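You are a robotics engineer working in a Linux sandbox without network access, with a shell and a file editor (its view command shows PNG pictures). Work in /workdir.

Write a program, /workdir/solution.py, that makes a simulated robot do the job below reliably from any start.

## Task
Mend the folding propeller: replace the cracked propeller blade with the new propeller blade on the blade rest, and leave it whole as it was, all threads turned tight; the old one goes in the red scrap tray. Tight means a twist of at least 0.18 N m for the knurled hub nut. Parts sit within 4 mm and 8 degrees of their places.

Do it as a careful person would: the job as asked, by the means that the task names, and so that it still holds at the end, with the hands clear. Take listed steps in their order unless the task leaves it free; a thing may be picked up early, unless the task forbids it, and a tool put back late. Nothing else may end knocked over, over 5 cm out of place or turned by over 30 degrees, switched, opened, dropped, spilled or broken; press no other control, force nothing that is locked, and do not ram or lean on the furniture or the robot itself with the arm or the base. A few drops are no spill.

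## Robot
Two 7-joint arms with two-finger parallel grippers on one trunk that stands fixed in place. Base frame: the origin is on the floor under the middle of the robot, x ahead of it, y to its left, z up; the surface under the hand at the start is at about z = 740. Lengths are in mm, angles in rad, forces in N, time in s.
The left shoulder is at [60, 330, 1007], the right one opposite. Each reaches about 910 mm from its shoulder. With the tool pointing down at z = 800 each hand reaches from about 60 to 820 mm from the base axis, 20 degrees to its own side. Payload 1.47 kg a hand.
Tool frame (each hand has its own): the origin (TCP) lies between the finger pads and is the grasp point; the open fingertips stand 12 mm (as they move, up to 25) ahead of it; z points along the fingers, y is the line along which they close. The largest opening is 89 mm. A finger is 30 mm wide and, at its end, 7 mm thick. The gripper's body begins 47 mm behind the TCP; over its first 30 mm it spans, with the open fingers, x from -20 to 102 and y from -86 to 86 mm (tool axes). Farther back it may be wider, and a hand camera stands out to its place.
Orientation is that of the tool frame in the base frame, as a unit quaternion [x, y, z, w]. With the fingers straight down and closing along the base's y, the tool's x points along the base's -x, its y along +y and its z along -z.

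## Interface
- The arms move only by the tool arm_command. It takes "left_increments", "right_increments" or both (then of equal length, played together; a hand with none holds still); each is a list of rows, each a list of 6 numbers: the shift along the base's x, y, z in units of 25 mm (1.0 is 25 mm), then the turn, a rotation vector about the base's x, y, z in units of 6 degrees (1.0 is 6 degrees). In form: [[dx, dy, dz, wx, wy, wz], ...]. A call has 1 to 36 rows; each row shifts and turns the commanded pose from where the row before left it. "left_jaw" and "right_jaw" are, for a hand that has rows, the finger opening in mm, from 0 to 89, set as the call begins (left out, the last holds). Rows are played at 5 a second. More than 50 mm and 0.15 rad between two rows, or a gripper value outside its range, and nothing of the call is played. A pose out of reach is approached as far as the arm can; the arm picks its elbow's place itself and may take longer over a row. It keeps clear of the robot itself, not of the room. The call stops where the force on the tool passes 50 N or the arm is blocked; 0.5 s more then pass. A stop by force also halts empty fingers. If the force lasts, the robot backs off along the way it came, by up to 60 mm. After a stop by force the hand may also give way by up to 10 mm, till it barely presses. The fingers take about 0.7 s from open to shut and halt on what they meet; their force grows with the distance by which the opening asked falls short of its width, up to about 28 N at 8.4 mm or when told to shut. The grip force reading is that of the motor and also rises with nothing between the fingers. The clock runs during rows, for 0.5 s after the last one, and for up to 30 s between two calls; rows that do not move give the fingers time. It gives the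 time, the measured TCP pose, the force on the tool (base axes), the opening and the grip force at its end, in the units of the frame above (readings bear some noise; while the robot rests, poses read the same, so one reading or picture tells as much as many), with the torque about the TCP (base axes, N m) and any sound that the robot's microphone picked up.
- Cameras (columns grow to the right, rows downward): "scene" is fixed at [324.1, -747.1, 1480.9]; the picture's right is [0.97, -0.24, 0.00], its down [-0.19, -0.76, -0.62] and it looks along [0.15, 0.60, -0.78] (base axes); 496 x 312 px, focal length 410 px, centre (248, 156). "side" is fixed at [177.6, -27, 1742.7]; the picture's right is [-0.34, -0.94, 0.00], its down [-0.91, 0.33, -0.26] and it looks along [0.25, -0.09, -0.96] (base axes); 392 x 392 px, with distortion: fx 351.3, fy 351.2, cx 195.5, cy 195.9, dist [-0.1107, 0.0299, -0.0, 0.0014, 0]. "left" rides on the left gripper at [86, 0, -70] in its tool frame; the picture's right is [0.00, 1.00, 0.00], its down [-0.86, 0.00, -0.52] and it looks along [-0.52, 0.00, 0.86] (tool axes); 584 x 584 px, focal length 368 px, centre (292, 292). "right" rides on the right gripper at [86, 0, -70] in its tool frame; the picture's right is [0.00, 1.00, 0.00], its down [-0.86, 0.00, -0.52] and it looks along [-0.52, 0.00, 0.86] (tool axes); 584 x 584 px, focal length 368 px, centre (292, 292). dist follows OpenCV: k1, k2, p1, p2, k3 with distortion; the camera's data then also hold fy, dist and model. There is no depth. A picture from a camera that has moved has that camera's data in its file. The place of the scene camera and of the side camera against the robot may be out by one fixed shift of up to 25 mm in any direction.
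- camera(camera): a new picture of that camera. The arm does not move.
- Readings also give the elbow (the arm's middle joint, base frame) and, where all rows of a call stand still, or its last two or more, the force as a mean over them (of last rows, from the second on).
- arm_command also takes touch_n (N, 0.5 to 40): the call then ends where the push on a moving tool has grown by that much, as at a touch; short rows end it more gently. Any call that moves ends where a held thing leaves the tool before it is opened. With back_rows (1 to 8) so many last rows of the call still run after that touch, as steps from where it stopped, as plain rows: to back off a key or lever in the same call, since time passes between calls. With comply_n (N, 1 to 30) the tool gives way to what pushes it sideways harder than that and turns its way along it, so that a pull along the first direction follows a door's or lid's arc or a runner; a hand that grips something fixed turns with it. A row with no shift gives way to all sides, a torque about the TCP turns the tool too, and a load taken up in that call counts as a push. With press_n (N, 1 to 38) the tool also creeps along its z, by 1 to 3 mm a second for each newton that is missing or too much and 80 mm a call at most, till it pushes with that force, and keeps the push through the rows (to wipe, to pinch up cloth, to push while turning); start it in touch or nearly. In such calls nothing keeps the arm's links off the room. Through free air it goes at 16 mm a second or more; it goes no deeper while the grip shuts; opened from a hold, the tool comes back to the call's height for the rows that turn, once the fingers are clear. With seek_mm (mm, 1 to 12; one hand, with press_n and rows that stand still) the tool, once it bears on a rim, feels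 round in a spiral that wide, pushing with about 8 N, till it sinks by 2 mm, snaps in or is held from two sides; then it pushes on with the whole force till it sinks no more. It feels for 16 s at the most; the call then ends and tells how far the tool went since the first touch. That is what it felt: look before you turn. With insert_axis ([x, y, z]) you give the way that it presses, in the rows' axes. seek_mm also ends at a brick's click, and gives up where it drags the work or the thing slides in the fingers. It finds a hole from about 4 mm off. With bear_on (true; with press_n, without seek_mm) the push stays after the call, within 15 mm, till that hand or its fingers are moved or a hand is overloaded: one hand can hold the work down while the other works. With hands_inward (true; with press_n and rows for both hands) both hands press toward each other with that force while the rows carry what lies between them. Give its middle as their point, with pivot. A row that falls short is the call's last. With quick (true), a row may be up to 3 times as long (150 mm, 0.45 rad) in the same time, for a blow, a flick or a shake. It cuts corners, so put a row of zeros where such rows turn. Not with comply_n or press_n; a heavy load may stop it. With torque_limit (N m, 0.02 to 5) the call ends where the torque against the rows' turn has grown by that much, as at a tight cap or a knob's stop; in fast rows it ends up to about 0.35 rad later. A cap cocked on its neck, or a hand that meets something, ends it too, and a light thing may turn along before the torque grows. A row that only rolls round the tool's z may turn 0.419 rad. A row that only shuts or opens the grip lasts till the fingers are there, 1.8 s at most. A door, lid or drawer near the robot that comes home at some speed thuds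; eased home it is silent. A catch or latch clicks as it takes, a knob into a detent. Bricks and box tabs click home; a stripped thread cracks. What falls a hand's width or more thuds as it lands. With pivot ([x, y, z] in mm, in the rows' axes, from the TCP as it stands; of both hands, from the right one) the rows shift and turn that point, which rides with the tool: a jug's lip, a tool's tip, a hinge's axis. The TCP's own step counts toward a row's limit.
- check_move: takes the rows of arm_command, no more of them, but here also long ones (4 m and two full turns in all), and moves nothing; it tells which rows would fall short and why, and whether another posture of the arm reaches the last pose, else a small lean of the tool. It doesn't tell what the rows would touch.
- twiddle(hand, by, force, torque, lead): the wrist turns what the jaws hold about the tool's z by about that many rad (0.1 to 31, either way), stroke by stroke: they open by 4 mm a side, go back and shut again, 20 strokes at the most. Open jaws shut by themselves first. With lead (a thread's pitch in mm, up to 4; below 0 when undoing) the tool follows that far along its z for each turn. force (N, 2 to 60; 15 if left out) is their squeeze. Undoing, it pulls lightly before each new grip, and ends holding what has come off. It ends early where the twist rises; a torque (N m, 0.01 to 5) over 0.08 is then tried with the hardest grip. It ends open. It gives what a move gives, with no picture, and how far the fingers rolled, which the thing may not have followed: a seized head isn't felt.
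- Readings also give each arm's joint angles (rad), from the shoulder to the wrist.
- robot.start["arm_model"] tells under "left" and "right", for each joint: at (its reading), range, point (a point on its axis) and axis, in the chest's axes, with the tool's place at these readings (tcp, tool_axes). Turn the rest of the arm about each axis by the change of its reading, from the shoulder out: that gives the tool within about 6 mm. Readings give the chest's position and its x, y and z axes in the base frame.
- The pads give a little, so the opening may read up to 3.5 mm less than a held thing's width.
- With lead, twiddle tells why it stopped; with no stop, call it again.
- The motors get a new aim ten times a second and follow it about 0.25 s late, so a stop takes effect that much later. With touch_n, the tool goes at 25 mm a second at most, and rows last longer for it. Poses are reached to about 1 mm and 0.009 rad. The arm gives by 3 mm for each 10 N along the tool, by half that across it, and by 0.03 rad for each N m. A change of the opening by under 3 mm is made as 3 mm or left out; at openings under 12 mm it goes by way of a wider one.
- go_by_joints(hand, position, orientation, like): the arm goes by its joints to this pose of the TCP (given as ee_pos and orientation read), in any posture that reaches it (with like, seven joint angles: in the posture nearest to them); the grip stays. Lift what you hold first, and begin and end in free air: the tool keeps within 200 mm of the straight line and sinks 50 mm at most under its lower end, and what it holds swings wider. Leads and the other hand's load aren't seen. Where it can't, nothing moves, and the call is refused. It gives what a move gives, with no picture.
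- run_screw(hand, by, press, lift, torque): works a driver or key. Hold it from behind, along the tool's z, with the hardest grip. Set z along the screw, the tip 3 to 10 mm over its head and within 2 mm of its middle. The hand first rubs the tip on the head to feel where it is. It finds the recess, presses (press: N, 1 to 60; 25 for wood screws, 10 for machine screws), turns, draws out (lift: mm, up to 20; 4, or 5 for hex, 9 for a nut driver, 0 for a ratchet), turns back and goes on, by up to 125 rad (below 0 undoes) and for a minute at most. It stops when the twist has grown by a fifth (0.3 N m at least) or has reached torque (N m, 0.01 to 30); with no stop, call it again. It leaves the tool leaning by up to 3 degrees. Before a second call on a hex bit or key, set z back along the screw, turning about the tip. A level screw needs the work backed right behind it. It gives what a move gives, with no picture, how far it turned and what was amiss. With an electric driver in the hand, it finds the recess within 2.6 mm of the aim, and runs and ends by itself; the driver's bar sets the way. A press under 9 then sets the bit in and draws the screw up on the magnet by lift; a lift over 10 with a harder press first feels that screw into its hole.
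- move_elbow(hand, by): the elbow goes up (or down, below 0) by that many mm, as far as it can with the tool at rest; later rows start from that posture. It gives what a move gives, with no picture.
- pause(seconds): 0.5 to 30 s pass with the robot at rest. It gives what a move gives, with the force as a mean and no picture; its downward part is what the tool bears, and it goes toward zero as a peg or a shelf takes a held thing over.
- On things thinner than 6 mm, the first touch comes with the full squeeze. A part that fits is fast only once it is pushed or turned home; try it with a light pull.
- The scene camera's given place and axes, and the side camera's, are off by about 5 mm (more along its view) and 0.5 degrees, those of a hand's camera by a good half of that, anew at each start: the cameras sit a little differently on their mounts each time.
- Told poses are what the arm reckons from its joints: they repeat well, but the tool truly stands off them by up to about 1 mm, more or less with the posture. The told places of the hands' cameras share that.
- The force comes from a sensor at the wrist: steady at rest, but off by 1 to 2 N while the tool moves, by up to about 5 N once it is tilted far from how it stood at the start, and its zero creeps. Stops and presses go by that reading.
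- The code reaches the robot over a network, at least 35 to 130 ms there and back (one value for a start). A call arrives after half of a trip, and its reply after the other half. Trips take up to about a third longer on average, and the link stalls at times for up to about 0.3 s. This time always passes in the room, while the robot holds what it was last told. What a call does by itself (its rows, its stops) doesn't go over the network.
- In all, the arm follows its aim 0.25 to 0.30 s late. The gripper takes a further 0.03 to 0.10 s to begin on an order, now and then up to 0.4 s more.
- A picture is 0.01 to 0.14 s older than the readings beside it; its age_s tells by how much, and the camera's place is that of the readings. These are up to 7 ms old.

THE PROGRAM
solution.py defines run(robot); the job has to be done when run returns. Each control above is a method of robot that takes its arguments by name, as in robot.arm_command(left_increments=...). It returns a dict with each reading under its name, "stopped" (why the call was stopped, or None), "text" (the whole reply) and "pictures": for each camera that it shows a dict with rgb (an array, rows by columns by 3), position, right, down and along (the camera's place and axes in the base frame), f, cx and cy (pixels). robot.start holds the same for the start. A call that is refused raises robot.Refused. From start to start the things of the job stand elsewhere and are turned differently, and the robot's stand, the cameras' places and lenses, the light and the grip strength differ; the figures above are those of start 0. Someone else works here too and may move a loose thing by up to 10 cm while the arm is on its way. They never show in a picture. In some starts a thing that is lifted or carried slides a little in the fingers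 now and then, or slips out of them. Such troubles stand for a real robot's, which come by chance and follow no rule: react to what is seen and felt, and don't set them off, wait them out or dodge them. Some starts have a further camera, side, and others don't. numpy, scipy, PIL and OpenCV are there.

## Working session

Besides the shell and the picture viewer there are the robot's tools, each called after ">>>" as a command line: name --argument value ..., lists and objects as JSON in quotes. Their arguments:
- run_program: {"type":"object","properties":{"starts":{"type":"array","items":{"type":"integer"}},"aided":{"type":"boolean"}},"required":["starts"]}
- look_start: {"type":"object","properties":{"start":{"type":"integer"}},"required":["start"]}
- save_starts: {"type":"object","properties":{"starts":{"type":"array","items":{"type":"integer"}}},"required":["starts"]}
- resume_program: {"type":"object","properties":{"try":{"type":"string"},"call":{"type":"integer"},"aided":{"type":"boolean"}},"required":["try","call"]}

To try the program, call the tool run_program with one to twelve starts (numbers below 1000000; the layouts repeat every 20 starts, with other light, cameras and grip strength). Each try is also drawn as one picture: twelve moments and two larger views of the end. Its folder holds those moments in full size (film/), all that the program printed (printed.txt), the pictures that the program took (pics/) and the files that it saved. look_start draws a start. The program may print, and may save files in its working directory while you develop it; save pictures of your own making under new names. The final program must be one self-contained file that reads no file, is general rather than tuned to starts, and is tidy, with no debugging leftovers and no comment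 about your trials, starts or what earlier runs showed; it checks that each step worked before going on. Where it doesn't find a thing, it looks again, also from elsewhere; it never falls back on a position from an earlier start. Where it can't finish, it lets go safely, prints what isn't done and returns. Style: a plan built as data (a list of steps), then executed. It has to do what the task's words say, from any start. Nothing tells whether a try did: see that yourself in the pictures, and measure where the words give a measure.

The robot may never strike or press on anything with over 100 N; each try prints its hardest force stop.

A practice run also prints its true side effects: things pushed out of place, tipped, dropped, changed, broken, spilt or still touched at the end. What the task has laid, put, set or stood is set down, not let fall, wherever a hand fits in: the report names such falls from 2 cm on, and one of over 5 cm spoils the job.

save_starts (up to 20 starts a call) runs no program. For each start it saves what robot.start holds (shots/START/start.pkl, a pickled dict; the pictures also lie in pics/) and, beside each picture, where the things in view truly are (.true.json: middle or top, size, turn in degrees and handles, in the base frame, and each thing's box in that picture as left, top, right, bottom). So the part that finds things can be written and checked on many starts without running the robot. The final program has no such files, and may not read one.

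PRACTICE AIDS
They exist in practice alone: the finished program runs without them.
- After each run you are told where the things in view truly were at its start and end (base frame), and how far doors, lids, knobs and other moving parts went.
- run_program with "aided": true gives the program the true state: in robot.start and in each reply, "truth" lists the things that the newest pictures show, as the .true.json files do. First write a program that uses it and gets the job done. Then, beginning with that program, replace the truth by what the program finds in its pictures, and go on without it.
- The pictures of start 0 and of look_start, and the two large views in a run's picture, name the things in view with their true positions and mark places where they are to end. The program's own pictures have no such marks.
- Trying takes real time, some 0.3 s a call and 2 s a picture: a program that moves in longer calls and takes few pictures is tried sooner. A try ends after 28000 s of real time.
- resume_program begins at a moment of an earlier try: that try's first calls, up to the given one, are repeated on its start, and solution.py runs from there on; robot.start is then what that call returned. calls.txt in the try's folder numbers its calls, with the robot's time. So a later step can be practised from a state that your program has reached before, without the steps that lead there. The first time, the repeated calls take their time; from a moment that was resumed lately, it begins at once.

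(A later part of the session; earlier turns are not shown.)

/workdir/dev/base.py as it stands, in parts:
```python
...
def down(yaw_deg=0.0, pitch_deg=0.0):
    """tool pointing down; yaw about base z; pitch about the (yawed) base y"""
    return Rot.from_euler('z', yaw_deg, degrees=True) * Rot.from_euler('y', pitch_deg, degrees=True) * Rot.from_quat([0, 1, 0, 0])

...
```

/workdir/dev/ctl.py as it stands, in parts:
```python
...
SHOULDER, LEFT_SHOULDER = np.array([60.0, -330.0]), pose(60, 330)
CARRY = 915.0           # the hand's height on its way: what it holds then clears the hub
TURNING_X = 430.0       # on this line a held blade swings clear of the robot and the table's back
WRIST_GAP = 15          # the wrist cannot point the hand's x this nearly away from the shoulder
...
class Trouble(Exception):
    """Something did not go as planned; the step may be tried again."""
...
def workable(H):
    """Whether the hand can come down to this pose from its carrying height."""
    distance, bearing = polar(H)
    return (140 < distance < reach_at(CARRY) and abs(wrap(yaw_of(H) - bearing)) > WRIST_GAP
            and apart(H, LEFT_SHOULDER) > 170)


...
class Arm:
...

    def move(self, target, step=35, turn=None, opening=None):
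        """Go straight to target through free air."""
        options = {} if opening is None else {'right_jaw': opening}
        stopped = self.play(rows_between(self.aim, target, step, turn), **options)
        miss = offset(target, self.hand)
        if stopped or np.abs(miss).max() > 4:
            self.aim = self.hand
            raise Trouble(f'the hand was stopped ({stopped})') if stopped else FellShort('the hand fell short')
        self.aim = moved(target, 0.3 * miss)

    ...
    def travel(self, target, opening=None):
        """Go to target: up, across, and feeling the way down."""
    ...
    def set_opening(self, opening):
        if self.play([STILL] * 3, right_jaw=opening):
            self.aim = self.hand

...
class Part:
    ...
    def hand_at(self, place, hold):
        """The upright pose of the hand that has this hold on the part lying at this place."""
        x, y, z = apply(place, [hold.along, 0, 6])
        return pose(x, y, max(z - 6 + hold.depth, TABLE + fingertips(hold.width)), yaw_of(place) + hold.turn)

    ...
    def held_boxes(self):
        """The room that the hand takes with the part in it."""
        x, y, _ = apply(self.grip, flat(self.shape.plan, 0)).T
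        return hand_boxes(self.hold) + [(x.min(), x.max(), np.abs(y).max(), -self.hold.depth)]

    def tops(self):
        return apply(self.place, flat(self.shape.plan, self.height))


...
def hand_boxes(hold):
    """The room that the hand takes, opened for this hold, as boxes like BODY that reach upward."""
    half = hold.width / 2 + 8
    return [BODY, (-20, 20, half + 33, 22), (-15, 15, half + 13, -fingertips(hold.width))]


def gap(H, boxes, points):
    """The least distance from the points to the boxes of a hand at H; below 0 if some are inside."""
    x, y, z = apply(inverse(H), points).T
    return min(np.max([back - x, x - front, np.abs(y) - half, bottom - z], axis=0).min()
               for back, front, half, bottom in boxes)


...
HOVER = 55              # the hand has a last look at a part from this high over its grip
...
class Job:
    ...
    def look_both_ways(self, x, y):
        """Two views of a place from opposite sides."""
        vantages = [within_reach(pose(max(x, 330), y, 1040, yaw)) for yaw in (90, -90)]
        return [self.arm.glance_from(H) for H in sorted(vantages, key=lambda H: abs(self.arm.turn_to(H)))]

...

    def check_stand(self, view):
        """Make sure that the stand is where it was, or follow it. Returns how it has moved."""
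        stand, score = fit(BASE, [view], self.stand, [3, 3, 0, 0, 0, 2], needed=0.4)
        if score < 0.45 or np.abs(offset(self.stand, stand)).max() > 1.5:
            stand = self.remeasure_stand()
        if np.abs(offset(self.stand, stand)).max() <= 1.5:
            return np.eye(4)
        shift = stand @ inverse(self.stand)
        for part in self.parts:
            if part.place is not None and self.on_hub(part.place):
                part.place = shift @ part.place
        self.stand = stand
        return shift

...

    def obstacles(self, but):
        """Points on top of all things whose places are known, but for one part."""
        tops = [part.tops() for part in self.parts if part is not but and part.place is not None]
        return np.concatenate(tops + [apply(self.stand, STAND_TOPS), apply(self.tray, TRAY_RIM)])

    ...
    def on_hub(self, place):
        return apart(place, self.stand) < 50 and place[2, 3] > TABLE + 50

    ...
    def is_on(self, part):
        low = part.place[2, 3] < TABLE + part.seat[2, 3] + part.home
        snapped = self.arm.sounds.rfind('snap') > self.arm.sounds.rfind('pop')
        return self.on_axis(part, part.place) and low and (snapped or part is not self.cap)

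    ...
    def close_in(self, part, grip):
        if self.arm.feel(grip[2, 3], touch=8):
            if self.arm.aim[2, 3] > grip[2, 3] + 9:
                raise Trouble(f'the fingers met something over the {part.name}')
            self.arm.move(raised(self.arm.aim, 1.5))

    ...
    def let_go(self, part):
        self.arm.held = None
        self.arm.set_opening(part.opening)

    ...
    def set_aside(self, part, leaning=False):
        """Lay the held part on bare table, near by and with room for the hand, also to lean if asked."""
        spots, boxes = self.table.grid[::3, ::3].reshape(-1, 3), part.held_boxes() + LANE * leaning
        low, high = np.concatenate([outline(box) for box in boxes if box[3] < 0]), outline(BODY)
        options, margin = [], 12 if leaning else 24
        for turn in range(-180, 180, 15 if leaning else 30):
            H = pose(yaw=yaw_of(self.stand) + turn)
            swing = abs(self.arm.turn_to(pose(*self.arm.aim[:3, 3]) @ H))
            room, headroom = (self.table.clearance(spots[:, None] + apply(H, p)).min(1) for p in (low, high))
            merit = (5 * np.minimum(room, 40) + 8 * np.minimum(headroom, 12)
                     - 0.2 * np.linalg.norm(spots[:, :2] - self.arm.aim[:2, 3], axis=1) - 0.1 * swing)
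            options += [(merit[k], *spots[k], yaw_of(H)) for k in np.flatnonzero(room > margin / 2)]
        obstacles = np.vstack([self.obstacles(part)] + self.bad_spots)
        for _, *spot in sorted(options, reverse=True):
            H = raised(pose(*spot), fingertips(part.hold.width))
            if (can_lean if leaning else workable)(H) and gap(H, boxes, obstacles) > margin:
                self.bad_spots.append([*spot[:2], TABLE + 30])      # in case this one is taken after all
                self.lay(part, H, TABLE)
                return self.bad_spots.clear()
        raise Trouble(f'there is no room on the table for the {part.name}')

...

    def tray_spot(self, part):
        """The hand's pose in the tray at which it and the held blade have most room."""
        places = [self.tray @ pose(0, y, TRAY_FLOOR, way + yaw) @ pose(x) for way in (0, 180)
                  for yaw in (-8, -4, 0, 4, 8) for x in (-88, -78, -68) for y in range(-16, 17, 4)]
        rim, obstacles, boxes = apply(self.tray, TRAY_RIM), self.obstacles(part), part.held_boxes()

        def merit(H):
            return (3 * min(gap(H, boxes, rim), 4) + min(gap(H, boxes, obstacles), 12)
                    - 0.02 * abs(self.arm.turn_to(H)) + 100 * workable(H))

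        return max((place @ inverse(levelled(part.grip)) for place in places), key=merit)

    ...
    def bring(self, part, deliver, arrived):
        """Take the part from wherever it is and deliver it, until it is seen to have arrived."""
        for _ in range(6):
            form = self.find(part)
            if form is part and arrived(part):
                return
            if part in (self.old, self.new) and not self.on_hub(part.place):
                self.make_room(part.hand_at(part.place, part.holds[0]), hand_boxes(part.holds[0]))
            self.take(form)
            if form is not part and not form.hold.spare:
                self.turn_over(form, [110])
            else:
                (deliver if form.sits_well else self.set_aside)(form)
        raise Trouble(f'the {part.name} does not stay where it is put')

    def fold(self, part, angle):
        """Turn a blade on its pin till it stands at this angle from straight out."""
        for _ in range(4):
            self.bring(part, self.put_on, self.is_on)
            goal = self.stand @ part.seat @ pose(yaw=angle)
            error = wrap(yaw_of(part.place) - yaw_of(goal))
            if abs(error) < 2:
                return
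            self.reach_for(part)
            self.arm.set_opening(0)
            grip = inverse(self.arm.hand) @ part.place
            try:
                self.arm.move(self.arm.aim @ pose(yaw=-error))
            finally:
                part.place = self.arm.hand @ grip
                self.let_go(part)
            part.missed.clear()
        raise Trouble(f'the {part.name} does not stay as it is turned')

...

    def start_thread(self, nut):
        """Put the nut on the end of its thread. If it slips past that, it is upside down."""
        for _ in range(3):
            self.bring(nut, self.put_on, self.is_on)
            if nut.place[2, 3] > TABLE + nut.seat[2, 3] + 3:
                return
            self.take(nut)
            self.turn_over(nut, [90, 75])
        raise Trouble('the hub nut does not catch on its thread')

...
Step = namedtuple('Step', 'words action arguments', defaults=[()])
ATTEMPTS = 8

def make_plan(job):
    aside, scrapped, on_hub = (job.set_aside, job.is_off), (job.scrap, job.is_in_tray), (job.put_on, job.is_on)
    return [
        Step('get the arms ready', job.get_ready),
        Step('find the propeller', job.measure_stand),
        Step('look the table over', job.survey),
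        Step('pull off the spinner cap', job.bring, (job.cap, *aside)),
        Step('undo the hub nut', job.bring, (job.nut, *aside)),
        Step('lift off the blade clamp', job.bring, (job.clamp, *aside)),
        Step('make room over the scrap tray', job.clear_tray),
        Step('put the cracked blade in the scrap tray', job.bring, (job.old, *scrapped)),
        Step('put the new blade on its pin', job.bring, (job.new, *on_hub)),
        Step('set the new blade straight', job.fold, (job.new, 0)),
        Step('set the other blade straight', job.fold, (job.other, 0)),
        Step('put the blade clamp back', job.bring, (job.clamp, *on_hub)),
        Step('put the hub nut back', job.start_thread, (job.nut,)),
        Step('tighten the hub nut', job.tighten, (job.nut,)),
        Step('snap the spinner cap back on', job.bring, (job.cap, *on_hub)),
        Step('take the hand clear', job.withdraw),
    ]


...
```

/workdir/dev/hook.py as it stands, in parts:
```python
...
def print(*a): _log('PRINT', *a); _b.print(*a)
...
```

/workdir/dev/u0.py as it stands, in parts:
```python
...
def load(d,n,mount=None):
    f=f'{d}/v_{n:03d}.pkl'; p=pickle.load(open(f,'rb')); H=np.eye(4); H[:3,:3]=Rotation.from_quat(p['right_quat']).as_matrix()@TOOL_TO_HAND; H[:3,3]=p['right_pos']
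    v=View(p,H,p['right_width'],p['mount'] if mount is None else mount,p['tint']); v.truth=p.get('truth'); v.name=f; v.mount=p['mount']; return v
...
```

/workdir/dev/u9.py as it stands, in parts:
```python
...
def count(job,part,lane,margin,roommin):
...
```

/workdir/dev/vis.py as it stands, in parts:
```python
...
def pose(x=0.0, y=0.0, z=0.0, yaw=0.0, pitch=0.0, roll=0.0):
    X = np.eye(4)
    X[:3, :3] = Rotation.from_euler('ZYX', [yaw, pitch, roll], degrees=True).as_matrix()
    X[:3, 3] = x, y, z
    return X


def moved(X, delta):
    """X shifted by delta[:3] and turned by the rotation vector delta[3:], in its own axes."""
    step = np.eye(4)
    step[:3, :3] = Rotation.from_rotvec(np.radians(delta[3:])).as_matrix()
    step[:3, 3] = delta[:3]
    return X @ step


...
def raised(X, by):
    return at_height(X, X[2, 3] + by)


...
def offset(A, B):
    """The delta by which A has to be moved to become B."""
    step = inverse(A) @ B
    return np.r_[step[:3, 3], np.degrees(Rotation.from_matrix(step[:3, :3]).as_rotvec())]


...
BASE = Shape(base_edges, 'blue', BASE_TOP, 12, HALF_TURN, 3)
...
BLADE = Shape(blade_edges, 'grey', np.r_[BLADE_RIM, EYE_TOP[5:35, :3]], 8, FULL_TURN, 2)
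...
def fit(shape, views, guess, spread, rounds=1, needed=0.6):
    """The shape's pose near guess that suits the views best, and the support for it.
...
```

>>> run_program --starts '[122,123,124,125,126,127,128,129,130,131,132,133]'

```text
start 122: the program ran to its end; ended at 764 s after 232 calls; force stops 0; side effects: none; picture: runs/043_start122/film.png
truly, at the start (base frame, mm): motor stand middle [343.0, -52.0, 795.0], turned -106.0 degrees; propeller blade middle [330.0, -268.0, 753.0], turned -99.0 degrees; propeller blade middle [372.0, 51.0, 804.0], turned 74.0 degrees; blade clamp middle [343.0, -52.0, 817.0], turned -106.0 degrees; spinner cap middle [343.0, -52.0, 842.0], turned -106.0 degrees; cracked propeller blade middle [314.0, -154.0, 804.0], turned -106.0 degrees; red scrap tray top [347.0, 217.0, 744.0], turned -80.0 degrees; red scrap tray middle [347.0, 217.0, 755.0], turned -80.0 degrees; blade rest middle [328.0, -274.0, 751.0], turned -99.0 degrees; leaflet middle [761.0, -41.0, 873.0], turned -95.0 degrees
truly, at the end (base frame, mm): motor stand middle [343.0, -52.0, 795.0], turned -106.0 degrees; propeller blade middle [314.0, -154.0, 804.0], turned -106.0 degrees; propeller blade middle [372.0, 50.0, 804.0], turned 74.0 degrees; blade clamp middle [343.0, -52.0, 817.0], turned -105.0 degrees; spinner cap middle [343.0, -52.0, 842.0], turned -105.0 degrees; cracked propeller blade middle [345.0, 205.0, 748.0], turned -84.0 degrees; red scrap tray top [347.0, 217.0, 744.0], turned -80.0 degrees; blade rest middle [328.0, -274.0, 751.0], turned -99.0 degrees; red scrap tray middle [347.0, 217.0, 755.0], turned -80.0 degrees; leaflet middle [761.0, -41.0, 873.0], turned -95.0 degrees
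The propeller is mended, and the cracked blade is in the scrap tray.

start 123: the program ran to its end; ended at 769 s after 228 calls; force stops 0; side effects: none; picture: runs/043_start123/film.png
truly, at the start (base frame, mm): motor stand middle [414.0, -231.0, 795.0], turned -87.0 degrees; propeller blade middle [406.0, -477.0, 753.0], turned -116.0 degrees; propeller blade middle [409.0, -124.0, 804.0], turned 93.0 degrees; blade clamp middle [414.0, -231.0, 817.0], turned -87.0 degrees; spinner cap middle [414.0, -231.0, 842.0], turned -87.0 degrees; cracked propeller blade middle [419.0, -337.0, 804.0], turned -87.0 degrees; red scrap tray top [362.0, 43.0, 744.0], turned -87.0 degrees; red scrap tray middle [362.0, 43.0, 755.0], turned -87.0 degrees; blade rest middle [403.0, -482.0, 751.0], turned -116.0 degrees
truly, at the end (base frame, mm): motor stand middle [414.0, -231.0, 795.0], turned -87.0 degrees; propeller blade middle [418.0, -337.0, 804.0], turned -88.0 degrees; propeller blade middle [409.0, -125.0, 804.0], turned 93.0 degrees; blade clamp middle [413.0, -230.0, 817.0], turned -88.0 degrees; spinner cap middle [414.0, -231.0, 842.0], turned -87.0 degrees; cracked propeller blade middle [363.0, 32.0, 748.0], turned -87.0 degrees; red scrap tray top [362.0, 43.0, 744.0], turned -87.0 degrees; blade rest middle [403.0, -482.0, 751.0], turned -116.0 degrees; red scrap tray middle [362.0, 43.0, 755.0], turned -87.0 degrees; leaflet middle [787.0, -345.0, 873.0], turned -96.0 degrees
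The propeller is mended, and the cracked blade is in the scrap tray.

start 124: the program ran to its end; ended at 738 s after 220 calls; force stops 0; side effects: none; picture: runs/043_start124/film.png
truly, at the start (base frame, mm): motor stand middle [334.0, -205.0, 795.0], turned -100.0 degrees; propeller blade middle [291.0, -423.0, 753.0], turned -61.0 degrees; propeller blade middle [353.0, -100.0, 804.0], turned 80.0 degrees; blade clamp middle [334.0, -205.0, 817.0], turned -100.0 degrees; spinner cap middle [334.0, -205.0, 842.0], turned -100.0 degrees; cracked propeller blade middle [315.0, -310.0, 804.0], turned -100.0 degrees; red scrap tray top [286.0, 44.0, 744.0], turned -97.0 degrees; red scrap tray middle [286.0, 44.0, 755.0], turned -97.0 degrees; blade rest middle [293.0, -428.0, 751.0], turned -61.0 degrees; orange t-shirt middle [704.0, -658.0, 786.0], its own corners (two of the hem, then the upper outer ends) [[803.0, -701.0, 742.0], [771.0, -683.0, 741.0], [801.0, -619.0, 770.0], [800.0, -633.0, 744.0]], the middle of its top edge [645.0, -637.0, 819.0], 12% lying open
truly, at the end (base frame, mm): motor stand middle [334.0, -205.0, 795.0], turned -100.0 degrees; propeller blade middle [315.0, -310.0, 804.0], turned -100.0 degrees; propeller blade middle [353.0, -101.0, 804.0], turned 80.0 degrees; blade clamp middle [334.0, -205.0, 817.0], turned -100.0 degrees; spinner cap middle [334.0, -205.0, 842.0], turned -101.0 degrees; cracked propeller blade middle [287.0, 42.0, 748.0], turned -97.0 degrees; red scrap tray top [286.0, 44.0, 744.0], turned -97.0 degrees; blade rest middle [293.0, -428.0, 751.0], turned -62.0 degrees; red scrap tray middle [286.0, 44.0, 755.0], turned -97.0 degrees; leaflet middle [700.0, -228.0, 873.0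], turned -110.0 degrees
The propeller is mended, and the cracked blade is in the scrap tray.

start 125: the program ran to its end; ended at 742 s after 217 calls; force stops 0; side effects: none; picture: runs/043_start125/film.png
truly, at the start (base frame, mm): motor stand middle [506.0, -180.0, 795.0], turned -89.0 degrees; propeller blade middle [275.0, -357.0, 753.0], turned -106.0 degrees; propeller blade middle [504.0, -74.0, 804.0], turned 91.0 degrees; blade clamp middle [506.0, -180.0, 817.0], turned -89.0 degrees; spinner cap middle [506.0, -180.0, 842.0], turned -89.0 degrees; cracked propeller blade middle [507.0, -287.0, 804.0], turned -89.0 degrees; red scrap tray top [273.0, 174.0, 744.0], turned -97.0 degrees; blade rest middle [274.0, -362.0, 751.0], turned -106.0 degrees; red scrap tray middle [273.0, 174.0, 755.0], turned -97.0 degrees; leaflet middle [739.0, -91.0, 873.0], turned -88.0 degrees
truly, at the end (base frame, mm): motor stand middle [505.0, -181.0, 795.0], turned -89.0 degrees; propeller blade middle [507.0, -287.0, 804.0], turned -89.0 degrees; propeller blade middle [504.0, -74.0, 804.0], turned 91.0 degrees; blade clamp middle [506.0, -180.0, 817.0], turned -89.0 degrees; spinner cap middle [505.0, -181.0, 842.0], turned -96.0 degrees; cracked propeller blade middle [276.0, 161.0, 748.0], turned -93.0 degrees; red scrap tray top [273.0, 174.0, 744.0], turned -97.0 degrees; leaflet middle [739.0, -91.0, 873.0], turned -88.0 degrees; blade rest middle [273.0, -362.0, 751.0], turned -106.0 degrees
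The propeller is mended, and the cracked blade is in the scrap tray.

start 126: the program ran to its end; ended at 625 s after 207 calls; force stops 0; side effects: none; picture: runs/043_start126/film.png
truly, at the start (base frame, mm): motor stand middle [598.0, -174.0, 795.0], turned -103.0 degrees; propeller blade middle [348.0, -337.0, 744.0], turned -120.0 degrees; propeller blade middle [622.0, -70.0, 804.0], turned 77.0 degrees; blade clamp middle [598.0, -174.0, 817.0], turned -103.0 degrees; spinner cap middle [598.0, -174.0, 842.0], turned -103.0 degrees; cracked propeller blade middle [573.0, -278.0, 804.0], turned -103.0 degrees; red scrap tray top [388.0, 74.0, 744.0], turned -90.0 degrees; red scrap tray middle [388.0, 74.0, 755.0], turned -90.0 degrees; blade rest middle [400.0, -463.0, 751.0], turned -115.0 degrees; leaflet middle [817.0, -291.0, 873.0], turned -96.0 degrees
truly, at the end (base frame, mm): motor stand middle [598.0, -174.0, 795.0], turned -103.0 degrees; propeller blade middle [574.0, -277.0, 804.0], turned -103.0 degrees; propeller blade middle [622.0, -71.0, 804.0], turned 77.0 degrees; blade clamp middle [598.0, -174.0, 817.0], turned -103.0 degrees; knurled hub nut middle [573.0, 205.0, 747.0], turned -85.0 degrees; spinner cap middle [605.0, 59.0, 763.0], turned -73.0 degrees; cracked propeller blade middle [388.0, 72.0, 748.0], turned -90.0 degrees; red scrap tray top [388.0, 74.0, 744.0], turned -90.0 degrees; red scrap tray middle [388.0, 74.0, 755.0], turned -90.0 degrees; chequered cloth middle [838.0, 169.0, 768.0], its own corners [[725.0, 227.0, 747.0], [740.0, 149.0, 743.0], [901.0, 45.0, 749.0], [991.0, 163.0, 756.0]], 20% lying open
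While trying to put the hub nut back: the fingers did not close on the hub nut.
While trying to put the hub nut back: the hand fell short.
While trying to put the hub nut back: the hand fell short.
While trying to put the hub nut back: the hand fell short.
While trying to put the hub nut back: the hand fell short.
While trying to put the hub nut back: the hand fell short.
While trying to put the hub nut back: the hand fell short.
While trying to put the hub nut back: the hand fell short.
Not done: put the hub nut back; tighten the hub nut; snap the spinner cap back on.

start 127: the program ran to its end; ended at 744 s after 222 calls; force stops 0; side effects: none; picture: runs/043_start127/film.png
truly, at the start (base frame, mm): motor stand middle [384.0, -132.0, 795.0], turned -103.0 degrees; propeller blade middle [407.0, -381.0, 753.0], turned -92.0 degrees; propeller blade middle [408.0, -29.0, 804.0], turned 77.0 degrees; blade clamp middle [384.0, -132.0, 817.0], turned -103.0 degrees; spinner cap middle [384.0, -132.0, 842.0], turned -103.0 degrees; cracked propeller blade middle [359.0, -236.0, 804.0], turned -103.0 degrees; red scrap tray top [392.0, 135.0, 744.0], turned -70.0 degrees; blade rest middle [406.0, -387.0, 751.0], turned -92.0 degrees; red scrap tray middle [392.0, 135.0, 755.0], turned -70.0 degrees
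truly, at the end (base frame, mm): motor stand middle [384.0, -133.0, 795.0], turned -103.0 degrees; propeller blade middle [360.0, -236.0, 804.0], turned -103.0 degrees; propeller blade middle [407.0, -29.0, 804.0], turned 77.0 degrees; blade clamp middle [384.0, -132.0, 817.0], turned -104.0 degrees; spinner cap middle [384.0, -133.0, 842.0], turned -104.0 degrees; cracked propeller blade middle [379.0, 140.0, 748.0], turned -74.0 degrees; red scrap tray top [392.0, 135.0, 744.0], turned -70.0 degrees; blade rest middle [406.0, -386.0, 751.0], turned -92.0 degrees; red scrap tray middle [392.0, 135.0, 755.0], turned -70.0 degrees
The propeller is mended, and the cracked blade is in the scrap tray.

start 128: the program ran to its end; ended at 728 s after 217 calls; force stops 0; side effects: none; picture: runs/043_start128/film.png
truly, at the start (base frame, mm): motor stand middle [431.0, -351.0, 795.0], turned -44.0 degrees; propeller blade middle [288.0, -494.0, 753.0], turned -90.0 degrees; propeller blade middle [354.0, -277.0, 804.0], turned 136.0 degrees; blade clamp middle [431.0, -351.0, 817.0], turned -44.0 degrees; spinner cap middle [431.0, -351.0, 842.0], turned -44.0 degrees; cracked propeller blade middle [508.0, -425.0, 804.0], turned -44.0 degrees; red scrap tray top [298.0, 36.0, 744.0], turned -84.0 degrees; blade rest middle [287.0, -500.0, 751.0], turned -90.0 degrees; red scrap tray middle [298.0, 36.0, 755.0], turned -84.0 degrees; leaflet middle [746.0, -313.0, 873.0], turned -96.0 degrees; chequered cloth middle [738.0, 119.0, 768.0], its own corners [[625.0, 177.0, 747.0], [640.0, 99.0, 743.0], [801.0, -5.0, 749.0], [891.0, 113.0, 756.0]], 20% lying open
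truly, at the end (base frame, mm): motor stand middle [431.0, -351.0, 795.0], turned -44.0 degrees; propeller blade middle [508.0, -424.0, 804.0], turned -44.0 degrees; propeller blade middle [354.0, -278.0, 804.0], turned 136.0 degrees; blade clamp middle [432.0, -351.0, 817.0], turned -43.0 degrees; spinner cap middle [431.0, -351.0, 842.0], turned -44.0 degrees; cracked propeller blade middle [300.0, 25.0, 748.0], turned -84.0 degrees; red scrap tray top [298.0, 36.0, 744.0], turned -84.0 degrees; blade rest middle [287.0, -500.0, 751.0], turned -90.0 degrees; leaflet middle [746.0, -313.0, 873.0], turned -96.0 degrees
The propeller is mended, and the cracked blade is in the scrap tray.

start 129: the program ran to its end; ended at 858 s after 255 calls; force stops 0; side effects: none; picture: runs/043_start129/film.png
truly, at the start (base frame, mm): motor stand middle [484.0, -221.0, 795.0], turned -91.0 degrees; propeller blade middle [346.0, -145.0, 749.0], turned 116.0 degrees; propeller blade middle [486.0, -114.0, 804.0], turned 89.0 degrees; blade clamp middle [484.0, -221.0, 817.0], turned -91.0 degrees; spinner cap middle [484.0, -221.0, 842.0], turned -91.0 degrees; cracked propeller blade middle [482.0, -327.0, 804.0], turned -91.0 degrees; red scrap tray top [321.0, 256.0, 744.0], turned -79.0 degrees; leaflet middle [717.0, -40.0, 873.0], turned -91.0 degrees; blade rest middle [333.0, -271.0, 751.0], turned -95.0 degrees; red scrap tray middle [321.0, 256.0, 755.0], turned -79.0 degrees
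truly, at the end (base frame, mm): motor stand middle [483.0, -221.0, 795.0], turned -91.0 degrees; propeller blade middle [483.0, -327.0, 804.0], turned -90.0 degrees; propeller blade middle [486.0, -114.0, 804.0], turned 89.0 degrees; blade clamp middle [484.0, -221.0, 817.0], turned -91.0 degrees; spinner cap middle [483.0, -221.0, 842.0], turned -91.0 degrees; cracked propeller blade middle [321.0, 257.0, 748.0], turned 102.0 degrees; red scrap tray top [321.0, 256.0, 744.0], turned -79.0 degrees; blade rest middle [333.0, -271.0, 751.0], turned -95.0 degrees; leaflet middle [717.0, -40.0, 873.0], turned -91.0 degrees
The propeller is mended, and the cracked blade is in the scrap tray.

start 130: the program ran to its end; ended at 817 s after 253 calls; force stops 0; side effects: none; picture: runs/043_start130/film.png
truly, at the start (base frame, mm): motor stand middle [463.0, -144.0, 795.0], turned -105.0 degrees; propeller blade middle [286.0, -312.0, 753.0], turned -118.0 degrees; propeller blade middle [490.0, -41.0, 804.0], turned 75.0 degrees; blade clamp middle [463.0, -144.0, 817.0], turned -105.0 degrees; spinner cap middle [463.0, -144.0, 842.0], turned -105.0 degrees; cracked propeller blade middle [436.0, -247.0, 804.0], turned -105.0 degrees; red scrap tray top [289.0, 285.0, 744.0], turned -99.0 degrees; red scrap tray middle [289.0, 285.0, 755.0], turned -99.0 degrees; blade rest middle [283.0, -316.0, 751.0], turned -119.0 degrees; chequered cloth middle [738.0, 319.0, 768.0], its own corners [[625.0, 377.0, 747.0], [640.0, 299.0, 743.0], [801.0, 196.0, 749.0], [891.0, 313.0, 756.0]], 20% lying open; leaflet middle [739.0, -127.0, 873.0], turned -105.0 degrees
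truly, at the end (base frame, mm): motor stand middle [463.0, -144.0, 795.0], turned -105.0 degrees; propeller blade middle [435.0, -246.0, 804.0], turned -105.0 degrees; propeller blade middle [490.0, -41.0, 804.0], turned 75.0 degrees; blade clamp middle [464.0, -144.0, 817.0], turned -105.0 degrees; spinner cap middle [463.0, -144.0, 842.0], turned -110.0 degrees; cracked propeller blade middle [286.0, 298.0, 748.0], turned 85.0 degrees; red scrap tray top [289.0, 285.0, 744.0], turned -99.0 degrees; leaflet middle [739.0, -127.0, 873.0], turned -105.0 degrees; blade rest middle [283.0, -317.0, 751.0], turned -119.0 degrees
While trying to lift off the blade clamp: the blade clamp slipped out of the fingers.
The propeller is mended, and the cracked blade is in the scrap tray.

start 131: the program ran to its end; ended at 854 s after 265 calls; force stops 0; side effects: none; picture: runs/043_start131/film.png
truly, at the start (base frame, mm): motor stand middle [450.0, -56.0, 795.0], turned -38.0 degrees; propeller blade middle [311.0, -319.0, 753.0], turned -94.0 degrees; propeller blade middle [366.0, 9.0, 804.0], turned 142.0 degrees; blade clamp middle [450.0, -56.0, 817.0], turned -38.0 degrees; spinner cap middle [450.0, -56.0, 842.0], turned -38.0 degrees; cracked propeller blade middle [534.0, -121.0, 804.0], turned -38.0 degrees; red scrap tray top [338.0, 233.0, 744.0], turned -101.0 degrees; red scrap tray middle [338.0, 233.0, 755.0], turned -101.0 degrees; blade rest middle [311.0, -324.0, 751.0], turned -95.0 degrees; leaflet middle [808.0, -79.0, 873.0], turned -93.0 degrees
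truly, at the end (base frame, mm): motor stand middle [450.0, -56.0, 795.0], turned -38.0 degrees; propeller blade middle [534.0, -121.0, 804.0], turned -38.0 degrees; propeller blade middle [366.0, 9.0, 804.0], turned 142.0 degrees; blade clamp middle [450.0, -56.0, 817.0], turned -38.0 degrees; spinner cap middle [450.0, -56.0, 842.0], turned -37.0 degrees; cracked propeller blade middle [342.0, 245.0, 748.0], turned 78.0 degrees; red scrap tray top [338.0, 233.0, 744.0], turned -101.0 degrees; leaflet middle [808.0, -79.0, 873.0], turned -93.0 degrees; blade rest middle [310.0, -324.0, 751.0], turned -95.0 degrees; red scrap tray middle [338.0, 233.0, 755.0], turned -101.0 degrees
While trying to put the cracked blade in the scrap tray: the cracked blade slipped out of the fingers.
The propeller is mended, and the cracked blade is in the scrap tray.

start 132: the program ran to its end; ended at 808 s after 249 calls; force stops 0; side effects: none; picture: runs/043_start132/film.png
truly, at the start (base frame, mm): motor stand middle [509.0, -262.0, 795.0], turned -81.0 degrees; propeller blade middle [371.0, -368.0, 753.0], turned -97.0 degrees; propeller blade middle [494.0, -157.0, 804.0], turned 98.0 degrees; blade clamp middle [509.0, -262.0, 817.0], turned -81.0 degrees; spinner cap middle [509.0, -262.0, 842.0], turned -81.0 degrees; cracked propeller blade middle [525.0, -367.0, 804.0], turned -81.0 degrees; red scrap tray top [332.0, 150.0, 744.0], turned -101.0 degrees; red scrap tray middle [332.0, 150.0, 755.0], turned -101.0 degrees; blade rest middle [370.0, -374.0, 751.0], turned -98.0 degrees; leaflet middle [752.0, -235.0, 873.0], turned -90.0 degrees
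truly, at the end (base frame, mm): motor stand middle [509.0, -262.0, 795.0], turned -81.0 degrees; propeller blade middle [526.0, -367.0, 804.0], turned -81.0 degrees; propeller blade middle [494.0, -157.0, 804.0], turned 98.0 degrees; blade clamp middle [510.0, -262.0, 817.0], turned -81.0 degrees; spinner cap middle [509.0, -262.0, 842.0], turned -82.0 degrees; cracked propeller blade middle [333.0, 162.0, 748.0], turned 79.0 degrees; red scrap tray top [332.0, 150.0, 744.0], turned -101.0 degrees; leaflet middle [752.0, -235.0, 873.0], turned -90.0 degrees; blade rest middle [369.0, -374.0, 751.0], turned -98.0 degrees
While trying to put the cracked blade in the scrap tray: the cracked blade slipped out of the fingers.
The propeller is mended, and the cracked blade is in the scrap tray.

start 133: the program ran to its end; ended at 1274 s after 409 calls; force stops 0; side effects: none; picture: runs/043_start133/film.png
truly, at the start (base frame, mm): motor stand middle [425.0, -21.0, 795.0], turned -92.0 degrees; propeller blade middle [244.0, -334.0, 750.0], turned -121.0 degrees; propeller blade middle [428.0, 86.0, 804.0], turned 88.0 degrees; blade clamp middle [425.0, -21.0, 817.0], turned -92.0 degrees; spinner cap middle [425.0, -21.0, 842.0], turned -92.0 degrees; cracked propeller blade middle [422.0, -127.0, 804.0], turned -92.0 degrees; red scrap tray top [284.0, 134.0, 744.0], turned -87.0 degrees; red scrap tray middle [284.0, 134.0, 755.0], turned -87.0 degrees; chequered cloth middle [738.0, 169.0, 768.0], its own corners [[625.0, 227.0, 747.0], [640.0, 149.0, 743.0], [801.0, 46.0, 749.0], [891.0, 163.0, 756.0]], 20% lying open; leaflet middle [739.0, -193.0, 873.0], turned -85.0 degrees; blade rest middle [268.0, -425.0, 751.0], turned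 -95.0 degrees; top plate middle [532.0, 495.0, 764.0], turned -90.0 degrees
truly, at the end (base frame, mm): motor stand middle [425.0, -21.0, 795.0], turned -92.0 degrees; propeller blade middle [422.0, -127.0, 804.0], turned -92.0 degrees; propeller blade middle [428.0, 86.0, 804.0], turned 89.0 degrees; blade clamp middle [425.0, -21.0, 817.0], turned 88.0 degrees; spinner cap middle [425.0, -21.0, 842.0], turned 118.0 degrees; cracked propeller blade middle [283.0, 134.0, 748.0], turned 93.0 degrees; red scrap tray top [284.0, 134.0, 744.0], turned -87.0 degrees; red scrap tray middle [284.0, 134.0, 755.0], turned -87.0 degrees; leaflet middle [739.0, -193.0, 873.0], turned -85.0 degrees; chequered cloth middle [738.0, 169.0, 768.0], its own corners [[625.0, 227.0, 747.0], [640.0, 149.0, 743.0], [801.0, 46.0, 749.0], [891.0, 163.0, 756.0]], 20% lying open
While trying to lift off the blade clamp: the blade clamp slipped out of the fingers.
While trying to put the cracked blade in the scrap tray: the fingers met something over the cracked blade.
While trying to put the cracked blade in the scrap tray: the fingers met something over the cracked blade.
While trying to put the cracked blade in the scrap tray: the fingers met something over the cracked blade.
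While trying to put the cracked blade in the scrap tray: something lies where the cracked blade was to go, or it hangs lower than it seems.
While trying to put the cracked blade in the scrap tray: something lies where the cracked blade was to go, or it hangs lower than it seems.
While trying to put the cracked blade in the scrap tray: something lies where the cracked blade was to go, or it hangs lower than it seems.
While trying to snap the spinner cap back on: the spinner cap slipped out of the fingers.
The propeller is mended, and the cracked blade is in the scrap tray.
```

View /workdir/runs/043_start126/film.png

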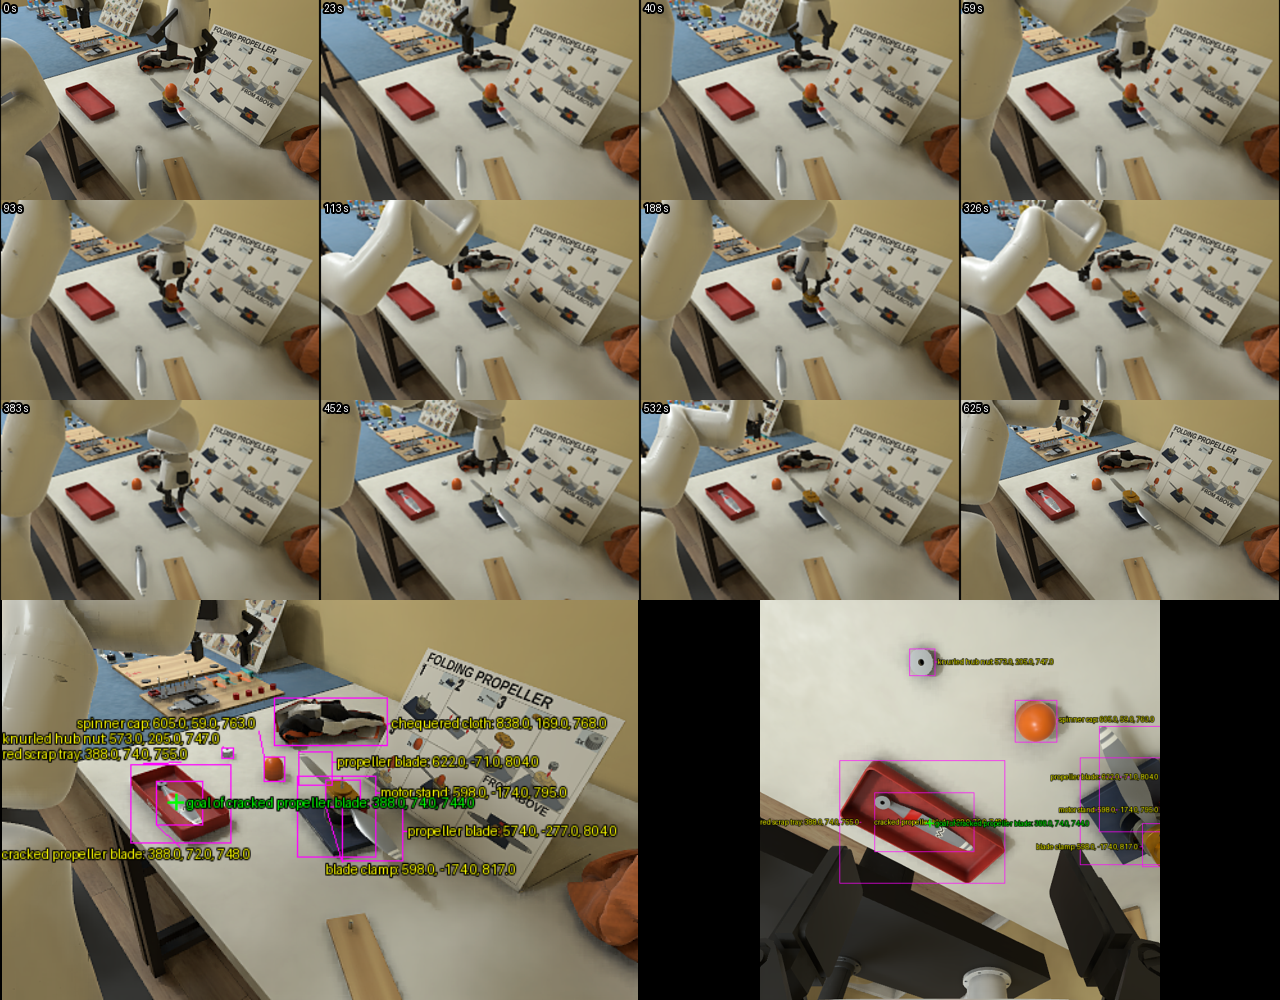

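View /workdir/runs/043_start133/film.png

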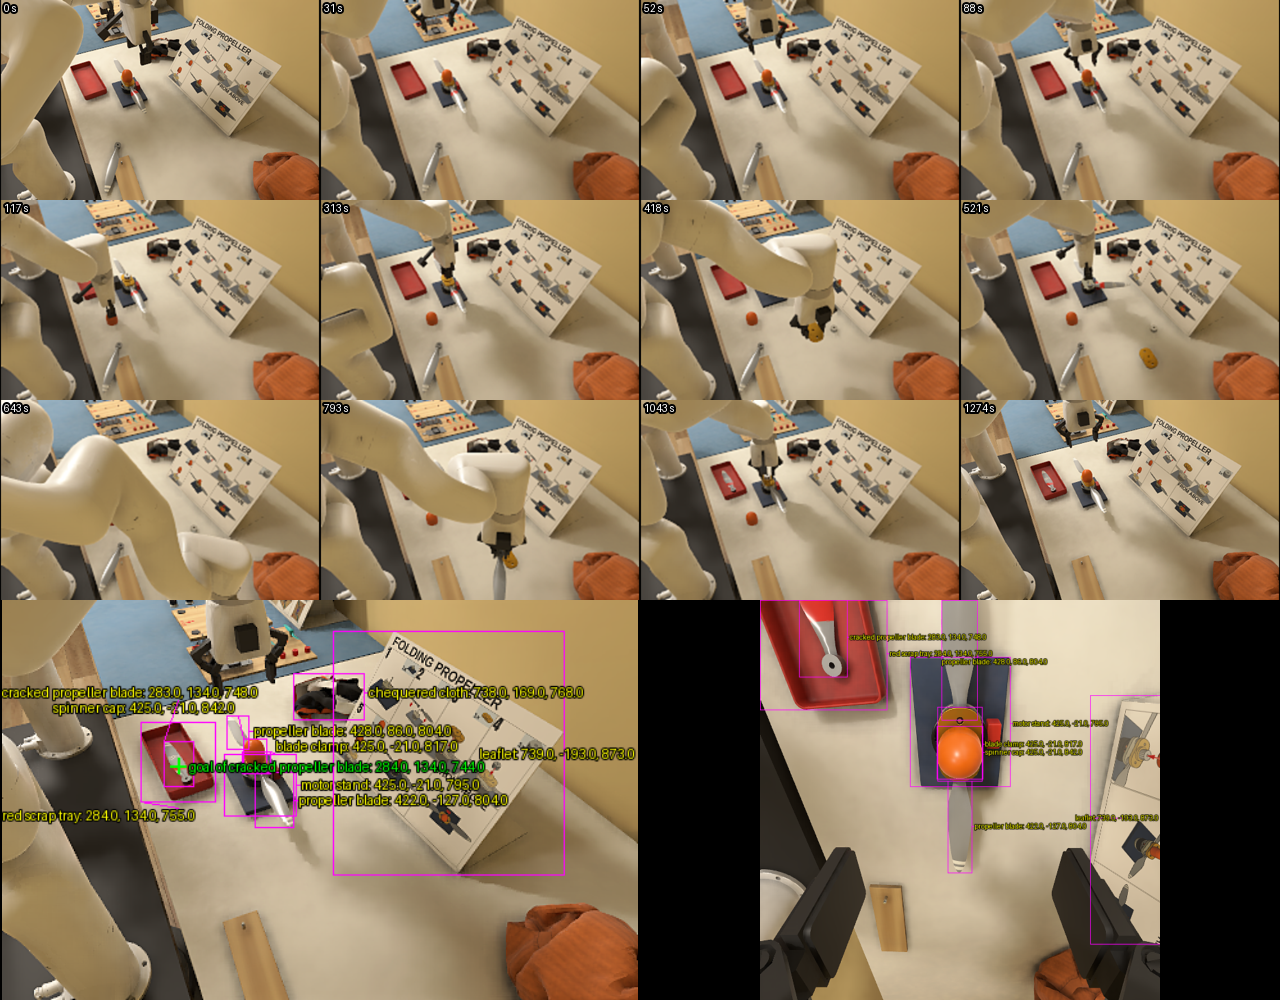

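```bash
cd /workdir; cp solution.py dev/solution_043.py; cp dev/vis.py dev/vis_043.py; cp dev/ctl.py dev/ctl_043.py; ls runs/043_start126 runs/043_start126/pics | head -30; ls runs/043_start126/pics | wc -l; head -c 600 runs/043_start126/pics/$(ls runs/043_start126/pics | grep json | tail -1)
```

```text
runs/043_start126:
calls.txt
film
film.png
pics
printed.txt
solution.py

runs/043_start126/pics:
000_left.json
000_left.png
000_right.json
000_right.png
000_scene.json
000_scene.png
000_side.json
000_side.png
007_right.json
007_right.png
010_right.json
010_right.png
013_right.json
013_right.png
016_right.json
016_right.png
019_right.json
019_right.png
022_right.json
022_right.png
026_right.json
108
{"position": [549.1, 4.4, 1109.0], "right": [-1.0, 0.0002, 0.0015], "down": [0.001, 0.854, 0.5202], "along": [-0.0011, 0.5202, -0.854], "f": 368.2, "cx": 292.0, "cy": 292.0, "age_s": 0.114}
```

```bash
cd /workdir; cat > dev/pics.py <<'E'
import sys,glob,json,cv2,numpy as np
d=sys.argv[1]; T=[]
for n in sys.argv[2:]:
    im=cv2.resize(cv2.imread(f'{d}/pics/{int(n):03d}_right.png'),(440,440),interpolation=cv2.INTER_AREA); j=json.load(open(f'{d}/pics/{int(n):03d}_right.json'))
    cv2.putText(im,f"{n} {np.round(j['position']).astype(int)}",(2,14),0,0.5,(0,255,255),1); T.append(im)
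while len(T)%4: T.append(T[0]*0)
cv2.imwrite('/tmp/m.png',np.vstack([np.hstack(T[i:i+4]) for i in range(0,len(T),4)]))
E
for f in runs/043_start126/pics/*_right.json; do echo -n "$(basename $f _right.json):$(python -c "import json;print(','.join(str(round(x)) for x in json.load(open('$f'))['position']))") "; done
```

```text
000:392,-358,1123 007:431,56,1170 010:431,-250,1170 013:431,-5,1170 016:627,-52,1110 019:578,-257,1070 022:578,-257,1000 026:682,-193,980 030:638,-2,1059 032:610,-119,1059 035:618,-90,974 039:390,202,1109 043:436,-194,889 048:620,-89,969 056:620,-89,984 065:581,142,892 070:619,-89,975 085:521,-212,984 095:557,202,891 099:620,-89,959 106:620,-89,984 116:556,-588,889 120:613,-116,948 127:613,-115,984 129:387,238,984 137:389,239,894 141:435,-194,891 148:435,-193,983 151:610,-112,960 158:613,-116,949 160:612,-116,949 165:586,-232,949 169:556,-587,888 176:555,-587,983 181:620,-90,962 188:620,-89,959 193:557,203,891 200:548,178,1110 202:549,6,1109 206:548,178,1110 208:548,5,1109 212:550,180,1109 214:550,7,1109 218:549,6,1109 220:548,178,1108 223:550,179,1110 225:550,7,1110 228:548,6,1110 231:549,179,1110 234:549,178,1109 236:549,4,1109 
```

```bash
cd /workdir; python dev/pics.py runs/043_start126 95 193 200 202; sed -n 192,202p runs/043_start126/calls.txt
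```

```text
192 581.5 s arm_command
193 581.5 s camera
194 586.9 s arm_command
195 587.0 s camera
196 592.5 s arm_command
197 594.1 s arm_command
198 594.2 s camera
199 599.6 s arm_command
200 599.6 s camera
201 607.1 s arm_command
202 610.0 s arm_command
```

View /tmp/m.png

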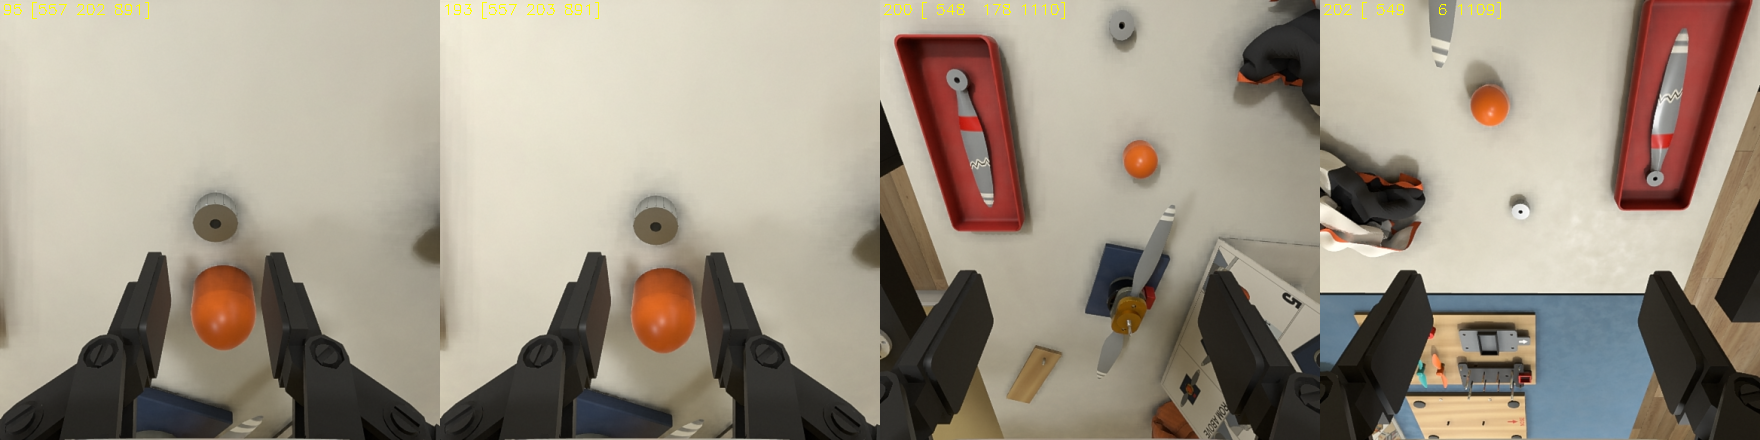

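```bash
cd /workdir; python - <<'E'
p='dev/ctl.py'; s=open(p).read()
def rep(a,b):
    global s
    assert s.count(a)==1,(s.count(a),a); s=s.replace(a,b)
old=s[s.index("    def fold(self, part, angle):"):s.index("    def start_thread(self, nut):")]
new='''    def fold(self, angle, *blades):
        """Turn blades on their pins till they are seen to stand at this angle from straight out."""
        for _ in range(6):
            views = self.look_both_ways(*self.stand[:2, 3])
            self.check_stand(*views)
            errors = [(angle - self.measure_fold(part, views), part) for part in blades]
            error, part = max(errors, key=lambda e: abs(e[0]))
            if abs(error) < 2.5:
                return
            self.swing(part, error)
        raise Trouble('a blade does not stay as it is turned')

    def make_room(self, H, boxes):
        """Fold the other blade aside if it hangs where the hand has to go down."""
        if gap(H, boxes, self.other.tops()) < 4:
            self.fold(-35 * np.sign(offset(self.stand @ self.other.seat, H)[1]), self.other)

    def clear_tray(self):
        self.make_room(self.tray_spot(self.old), self.old.held_boxes())

    def clear_eye(self, part):
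        """See that the fingers can get down on both sides of a blade's eye."""
        if not self.on_hub(part.place):
            self.make_room(part.hand_at(part.place, part.holds[0]), hand_boxes(part.holds[0]))
        elif self.is_on(part) and abs(offset(self.stand @ part.seat, part.place)[5]) > 25:
            self.fold(0, part)

'''
s=s.replace(old,new)
rep("""            if part in (self.old, self.new) and not self.on_hub(part.place):
                self.make_room(part.hand_at(part.place, part.holds[0]), hand_boxes(part.holds[0]))
""","""            if part.shape is BLADE:
                self.clear_eye(part)
""")
rep("""    def check_stand(self, view):
        \"\"\"Make sure that the stand is where it was, or follow it. Returns how it has moved.\"\"\"
        stand, score = fit(BASE, [view], self.stand""","""    def check_stand(self, *views):
        \"\"\"Make sure that the stand is where it was, or follow it. Returns how it has moved.\"\"\"
        stand, score = fit(BASE, views, self.stand""")
rep("""    def obstacles(self, but):
""","""    def measure_fold(self, part, views):
        \"\"\"The angle from straight out at which a blade stands on its pin.\"\"\"
        seat = self.stand @ part.seat
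        fits = [fit(BLADE, [view], seat @ pose(yaw=angle), [0.5, 0.5, 0, 1, 2, 4], rounds=0)
                for view in views for angle in range(-102, 103, 6)]
        X, score = max(fits, key=lambda f: f[1])
        if score < 0.45:
            raise Trouble(f'the {part.name} is not to be made out on its pin')
        part.place = X
        return offset(seat, X)[5]

    def obstacles(self, but):
""")
rep("""    def tray_spot(self, part):
""","""    def swing(self, part, angle):
        \"\"\"Turn a blade about its pin by this angle, with the fingers loosely round its middle.\"\"\"
        arm, obstacles = self.arm, self.obstacles(part)

        def arc(hold):
            turns = np.linspace(0, angle + np.sign(angle), int(abs(angle) / 10) + 2)
            return [part.hand_at(part.place @ pose(yaw=turn), hold) for turn in turns]

        def merit(hold):
            return min(100 * workable(H) + min(gap(H, hand_boxes(hold), obstacles), 8) for H in arc(hold))

        part.hold = max((hold for hold in part.holds if hold.spare), key=merit)
        start, *rest = arc(part.hold)
        arm.travel(raised(start, HOVER), part.opening)
        self.close_in(part, start)
        arm.set_opening(part.hold.width + 3)
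        try:
            for H in rest:
                arm.move(H, touch_n=6)
        finally:
            self.let_go(part)

    def tray_spot(self, part):
""")
rep("""    def move(self, target, step=35, turn=None, opening=None):
        \"\"\"Go straight to target through free air.\"\"\"
        options = {} if opening is None else {'right_jaw': opening}
""","""    def move(self, target, step=35, turn=None, opening=None, **options):
        \"\"\"Go straight to target through free air.\"\"\"
        if opening is not None:
            options['right_jaw'] = opening
""")
rep("""        Step('set the new blade straight', job.fold, (job.new, 0)),
        Step('set the other blade straight', job.fold, (job.other, 0)),
        Step('put the blade clamp back', job.bring, (job.clamp, *on_hub)),
        Step('put the hub nut back', job.start_thread, (job.nut,)),
""","""        Step('set both blades straight', job.fold, (0, job.new, job.other)),
        Step('put the blade clamp back', job.bring, (job.clamp, *on_hub)),
        Step('put the hub nut back', job.start_thread, (job.nut,)),
        Step('see that both blades are still straight', job.fold, (0, job.new, job.other)),
""")
rep("ATTEMPTS = 8","ATTEMPTS = 12")
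rep("""        options, margin = [], 12 if leaning else 24
""","""        options, margin = [], 12 if leaning else 24
        stretch = np.maximum(np.linalg.norm(spots[:, :2] - SHOULDER, axis=1) - EASY_REACH, 0)
""")
rep("""            merit = (5 * np.minimum(room, 40) + 8 * np.minimum(headroom, 12)
""","""            merit = (5 * np.minimum(room, 40) + 8 * np.minimum(headroom, 12) - 1.5 * stretch
""")
rep("""TURNING_X = 430.0 ""","""EASY_REACH = 570.0      # parts are laid down no farther than this from the shoulder, if there is room
TURNING_X = 430.0 """)
open(p,'w').write(s)
E
grep -n "swing" dev/ctl.py | cut -c1-140; grep -l "FIT BLADE look_closely" runs/028*/log.txt | while read f; do echo -n "$f $(awk '/== make room/{f=1} /== done/{f=0} f' $f | grep -c move) | "; done; tail -3 runs/038_start210/calls.txt
```

```text
8:TURNING_X = 430.0       # on this line a held blade swings clear of the robot and the table's back
117:    def swing_to(self, target, like, side='right'):
650:            swing = abs(self.arm.turn_to(pose(*self.arm.aim[:3, 3]) @ H))
653:                     - 0.2 * np.linalg.norm(spots[:, :2] - self.arm.aim[:2, 3], axis=1) - 0.1 * swing)
690:    def swing(self, part, angle):
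768:        self.arm.swing_to(LEFT_HAND_ASIDE, LEFT_SHOULDER_BACK, side='left')
769:        self.arm.swing_to(OVERVIEWS[1], ELBOW_UP)
826:            self.swing(part, error)
870:            self.arm.swing_to(OVERVIEWS[1], ELBOW_UP)
runs/028_start120/log.txt 0 | runs/028_start121/log.txt 0 | runs/028_start89/log.txt 0 | runs/028_start90/log.txt 0 | runs/028_start91/log.txt 0 | runs/028_start92/log.txt 0 | runs/028_start93/log.txt 0 | runs/028_start94/log.txt 0 | runs/028_start95/log.txt 0 | runs/028_start96/log.txt 0 | runs/028_start98/log.txt 0 | runs/028_start99/log.txt 0 | 271 881.1 s camera
272 882.3 s arm_command
273 883.8 s arm_command
```

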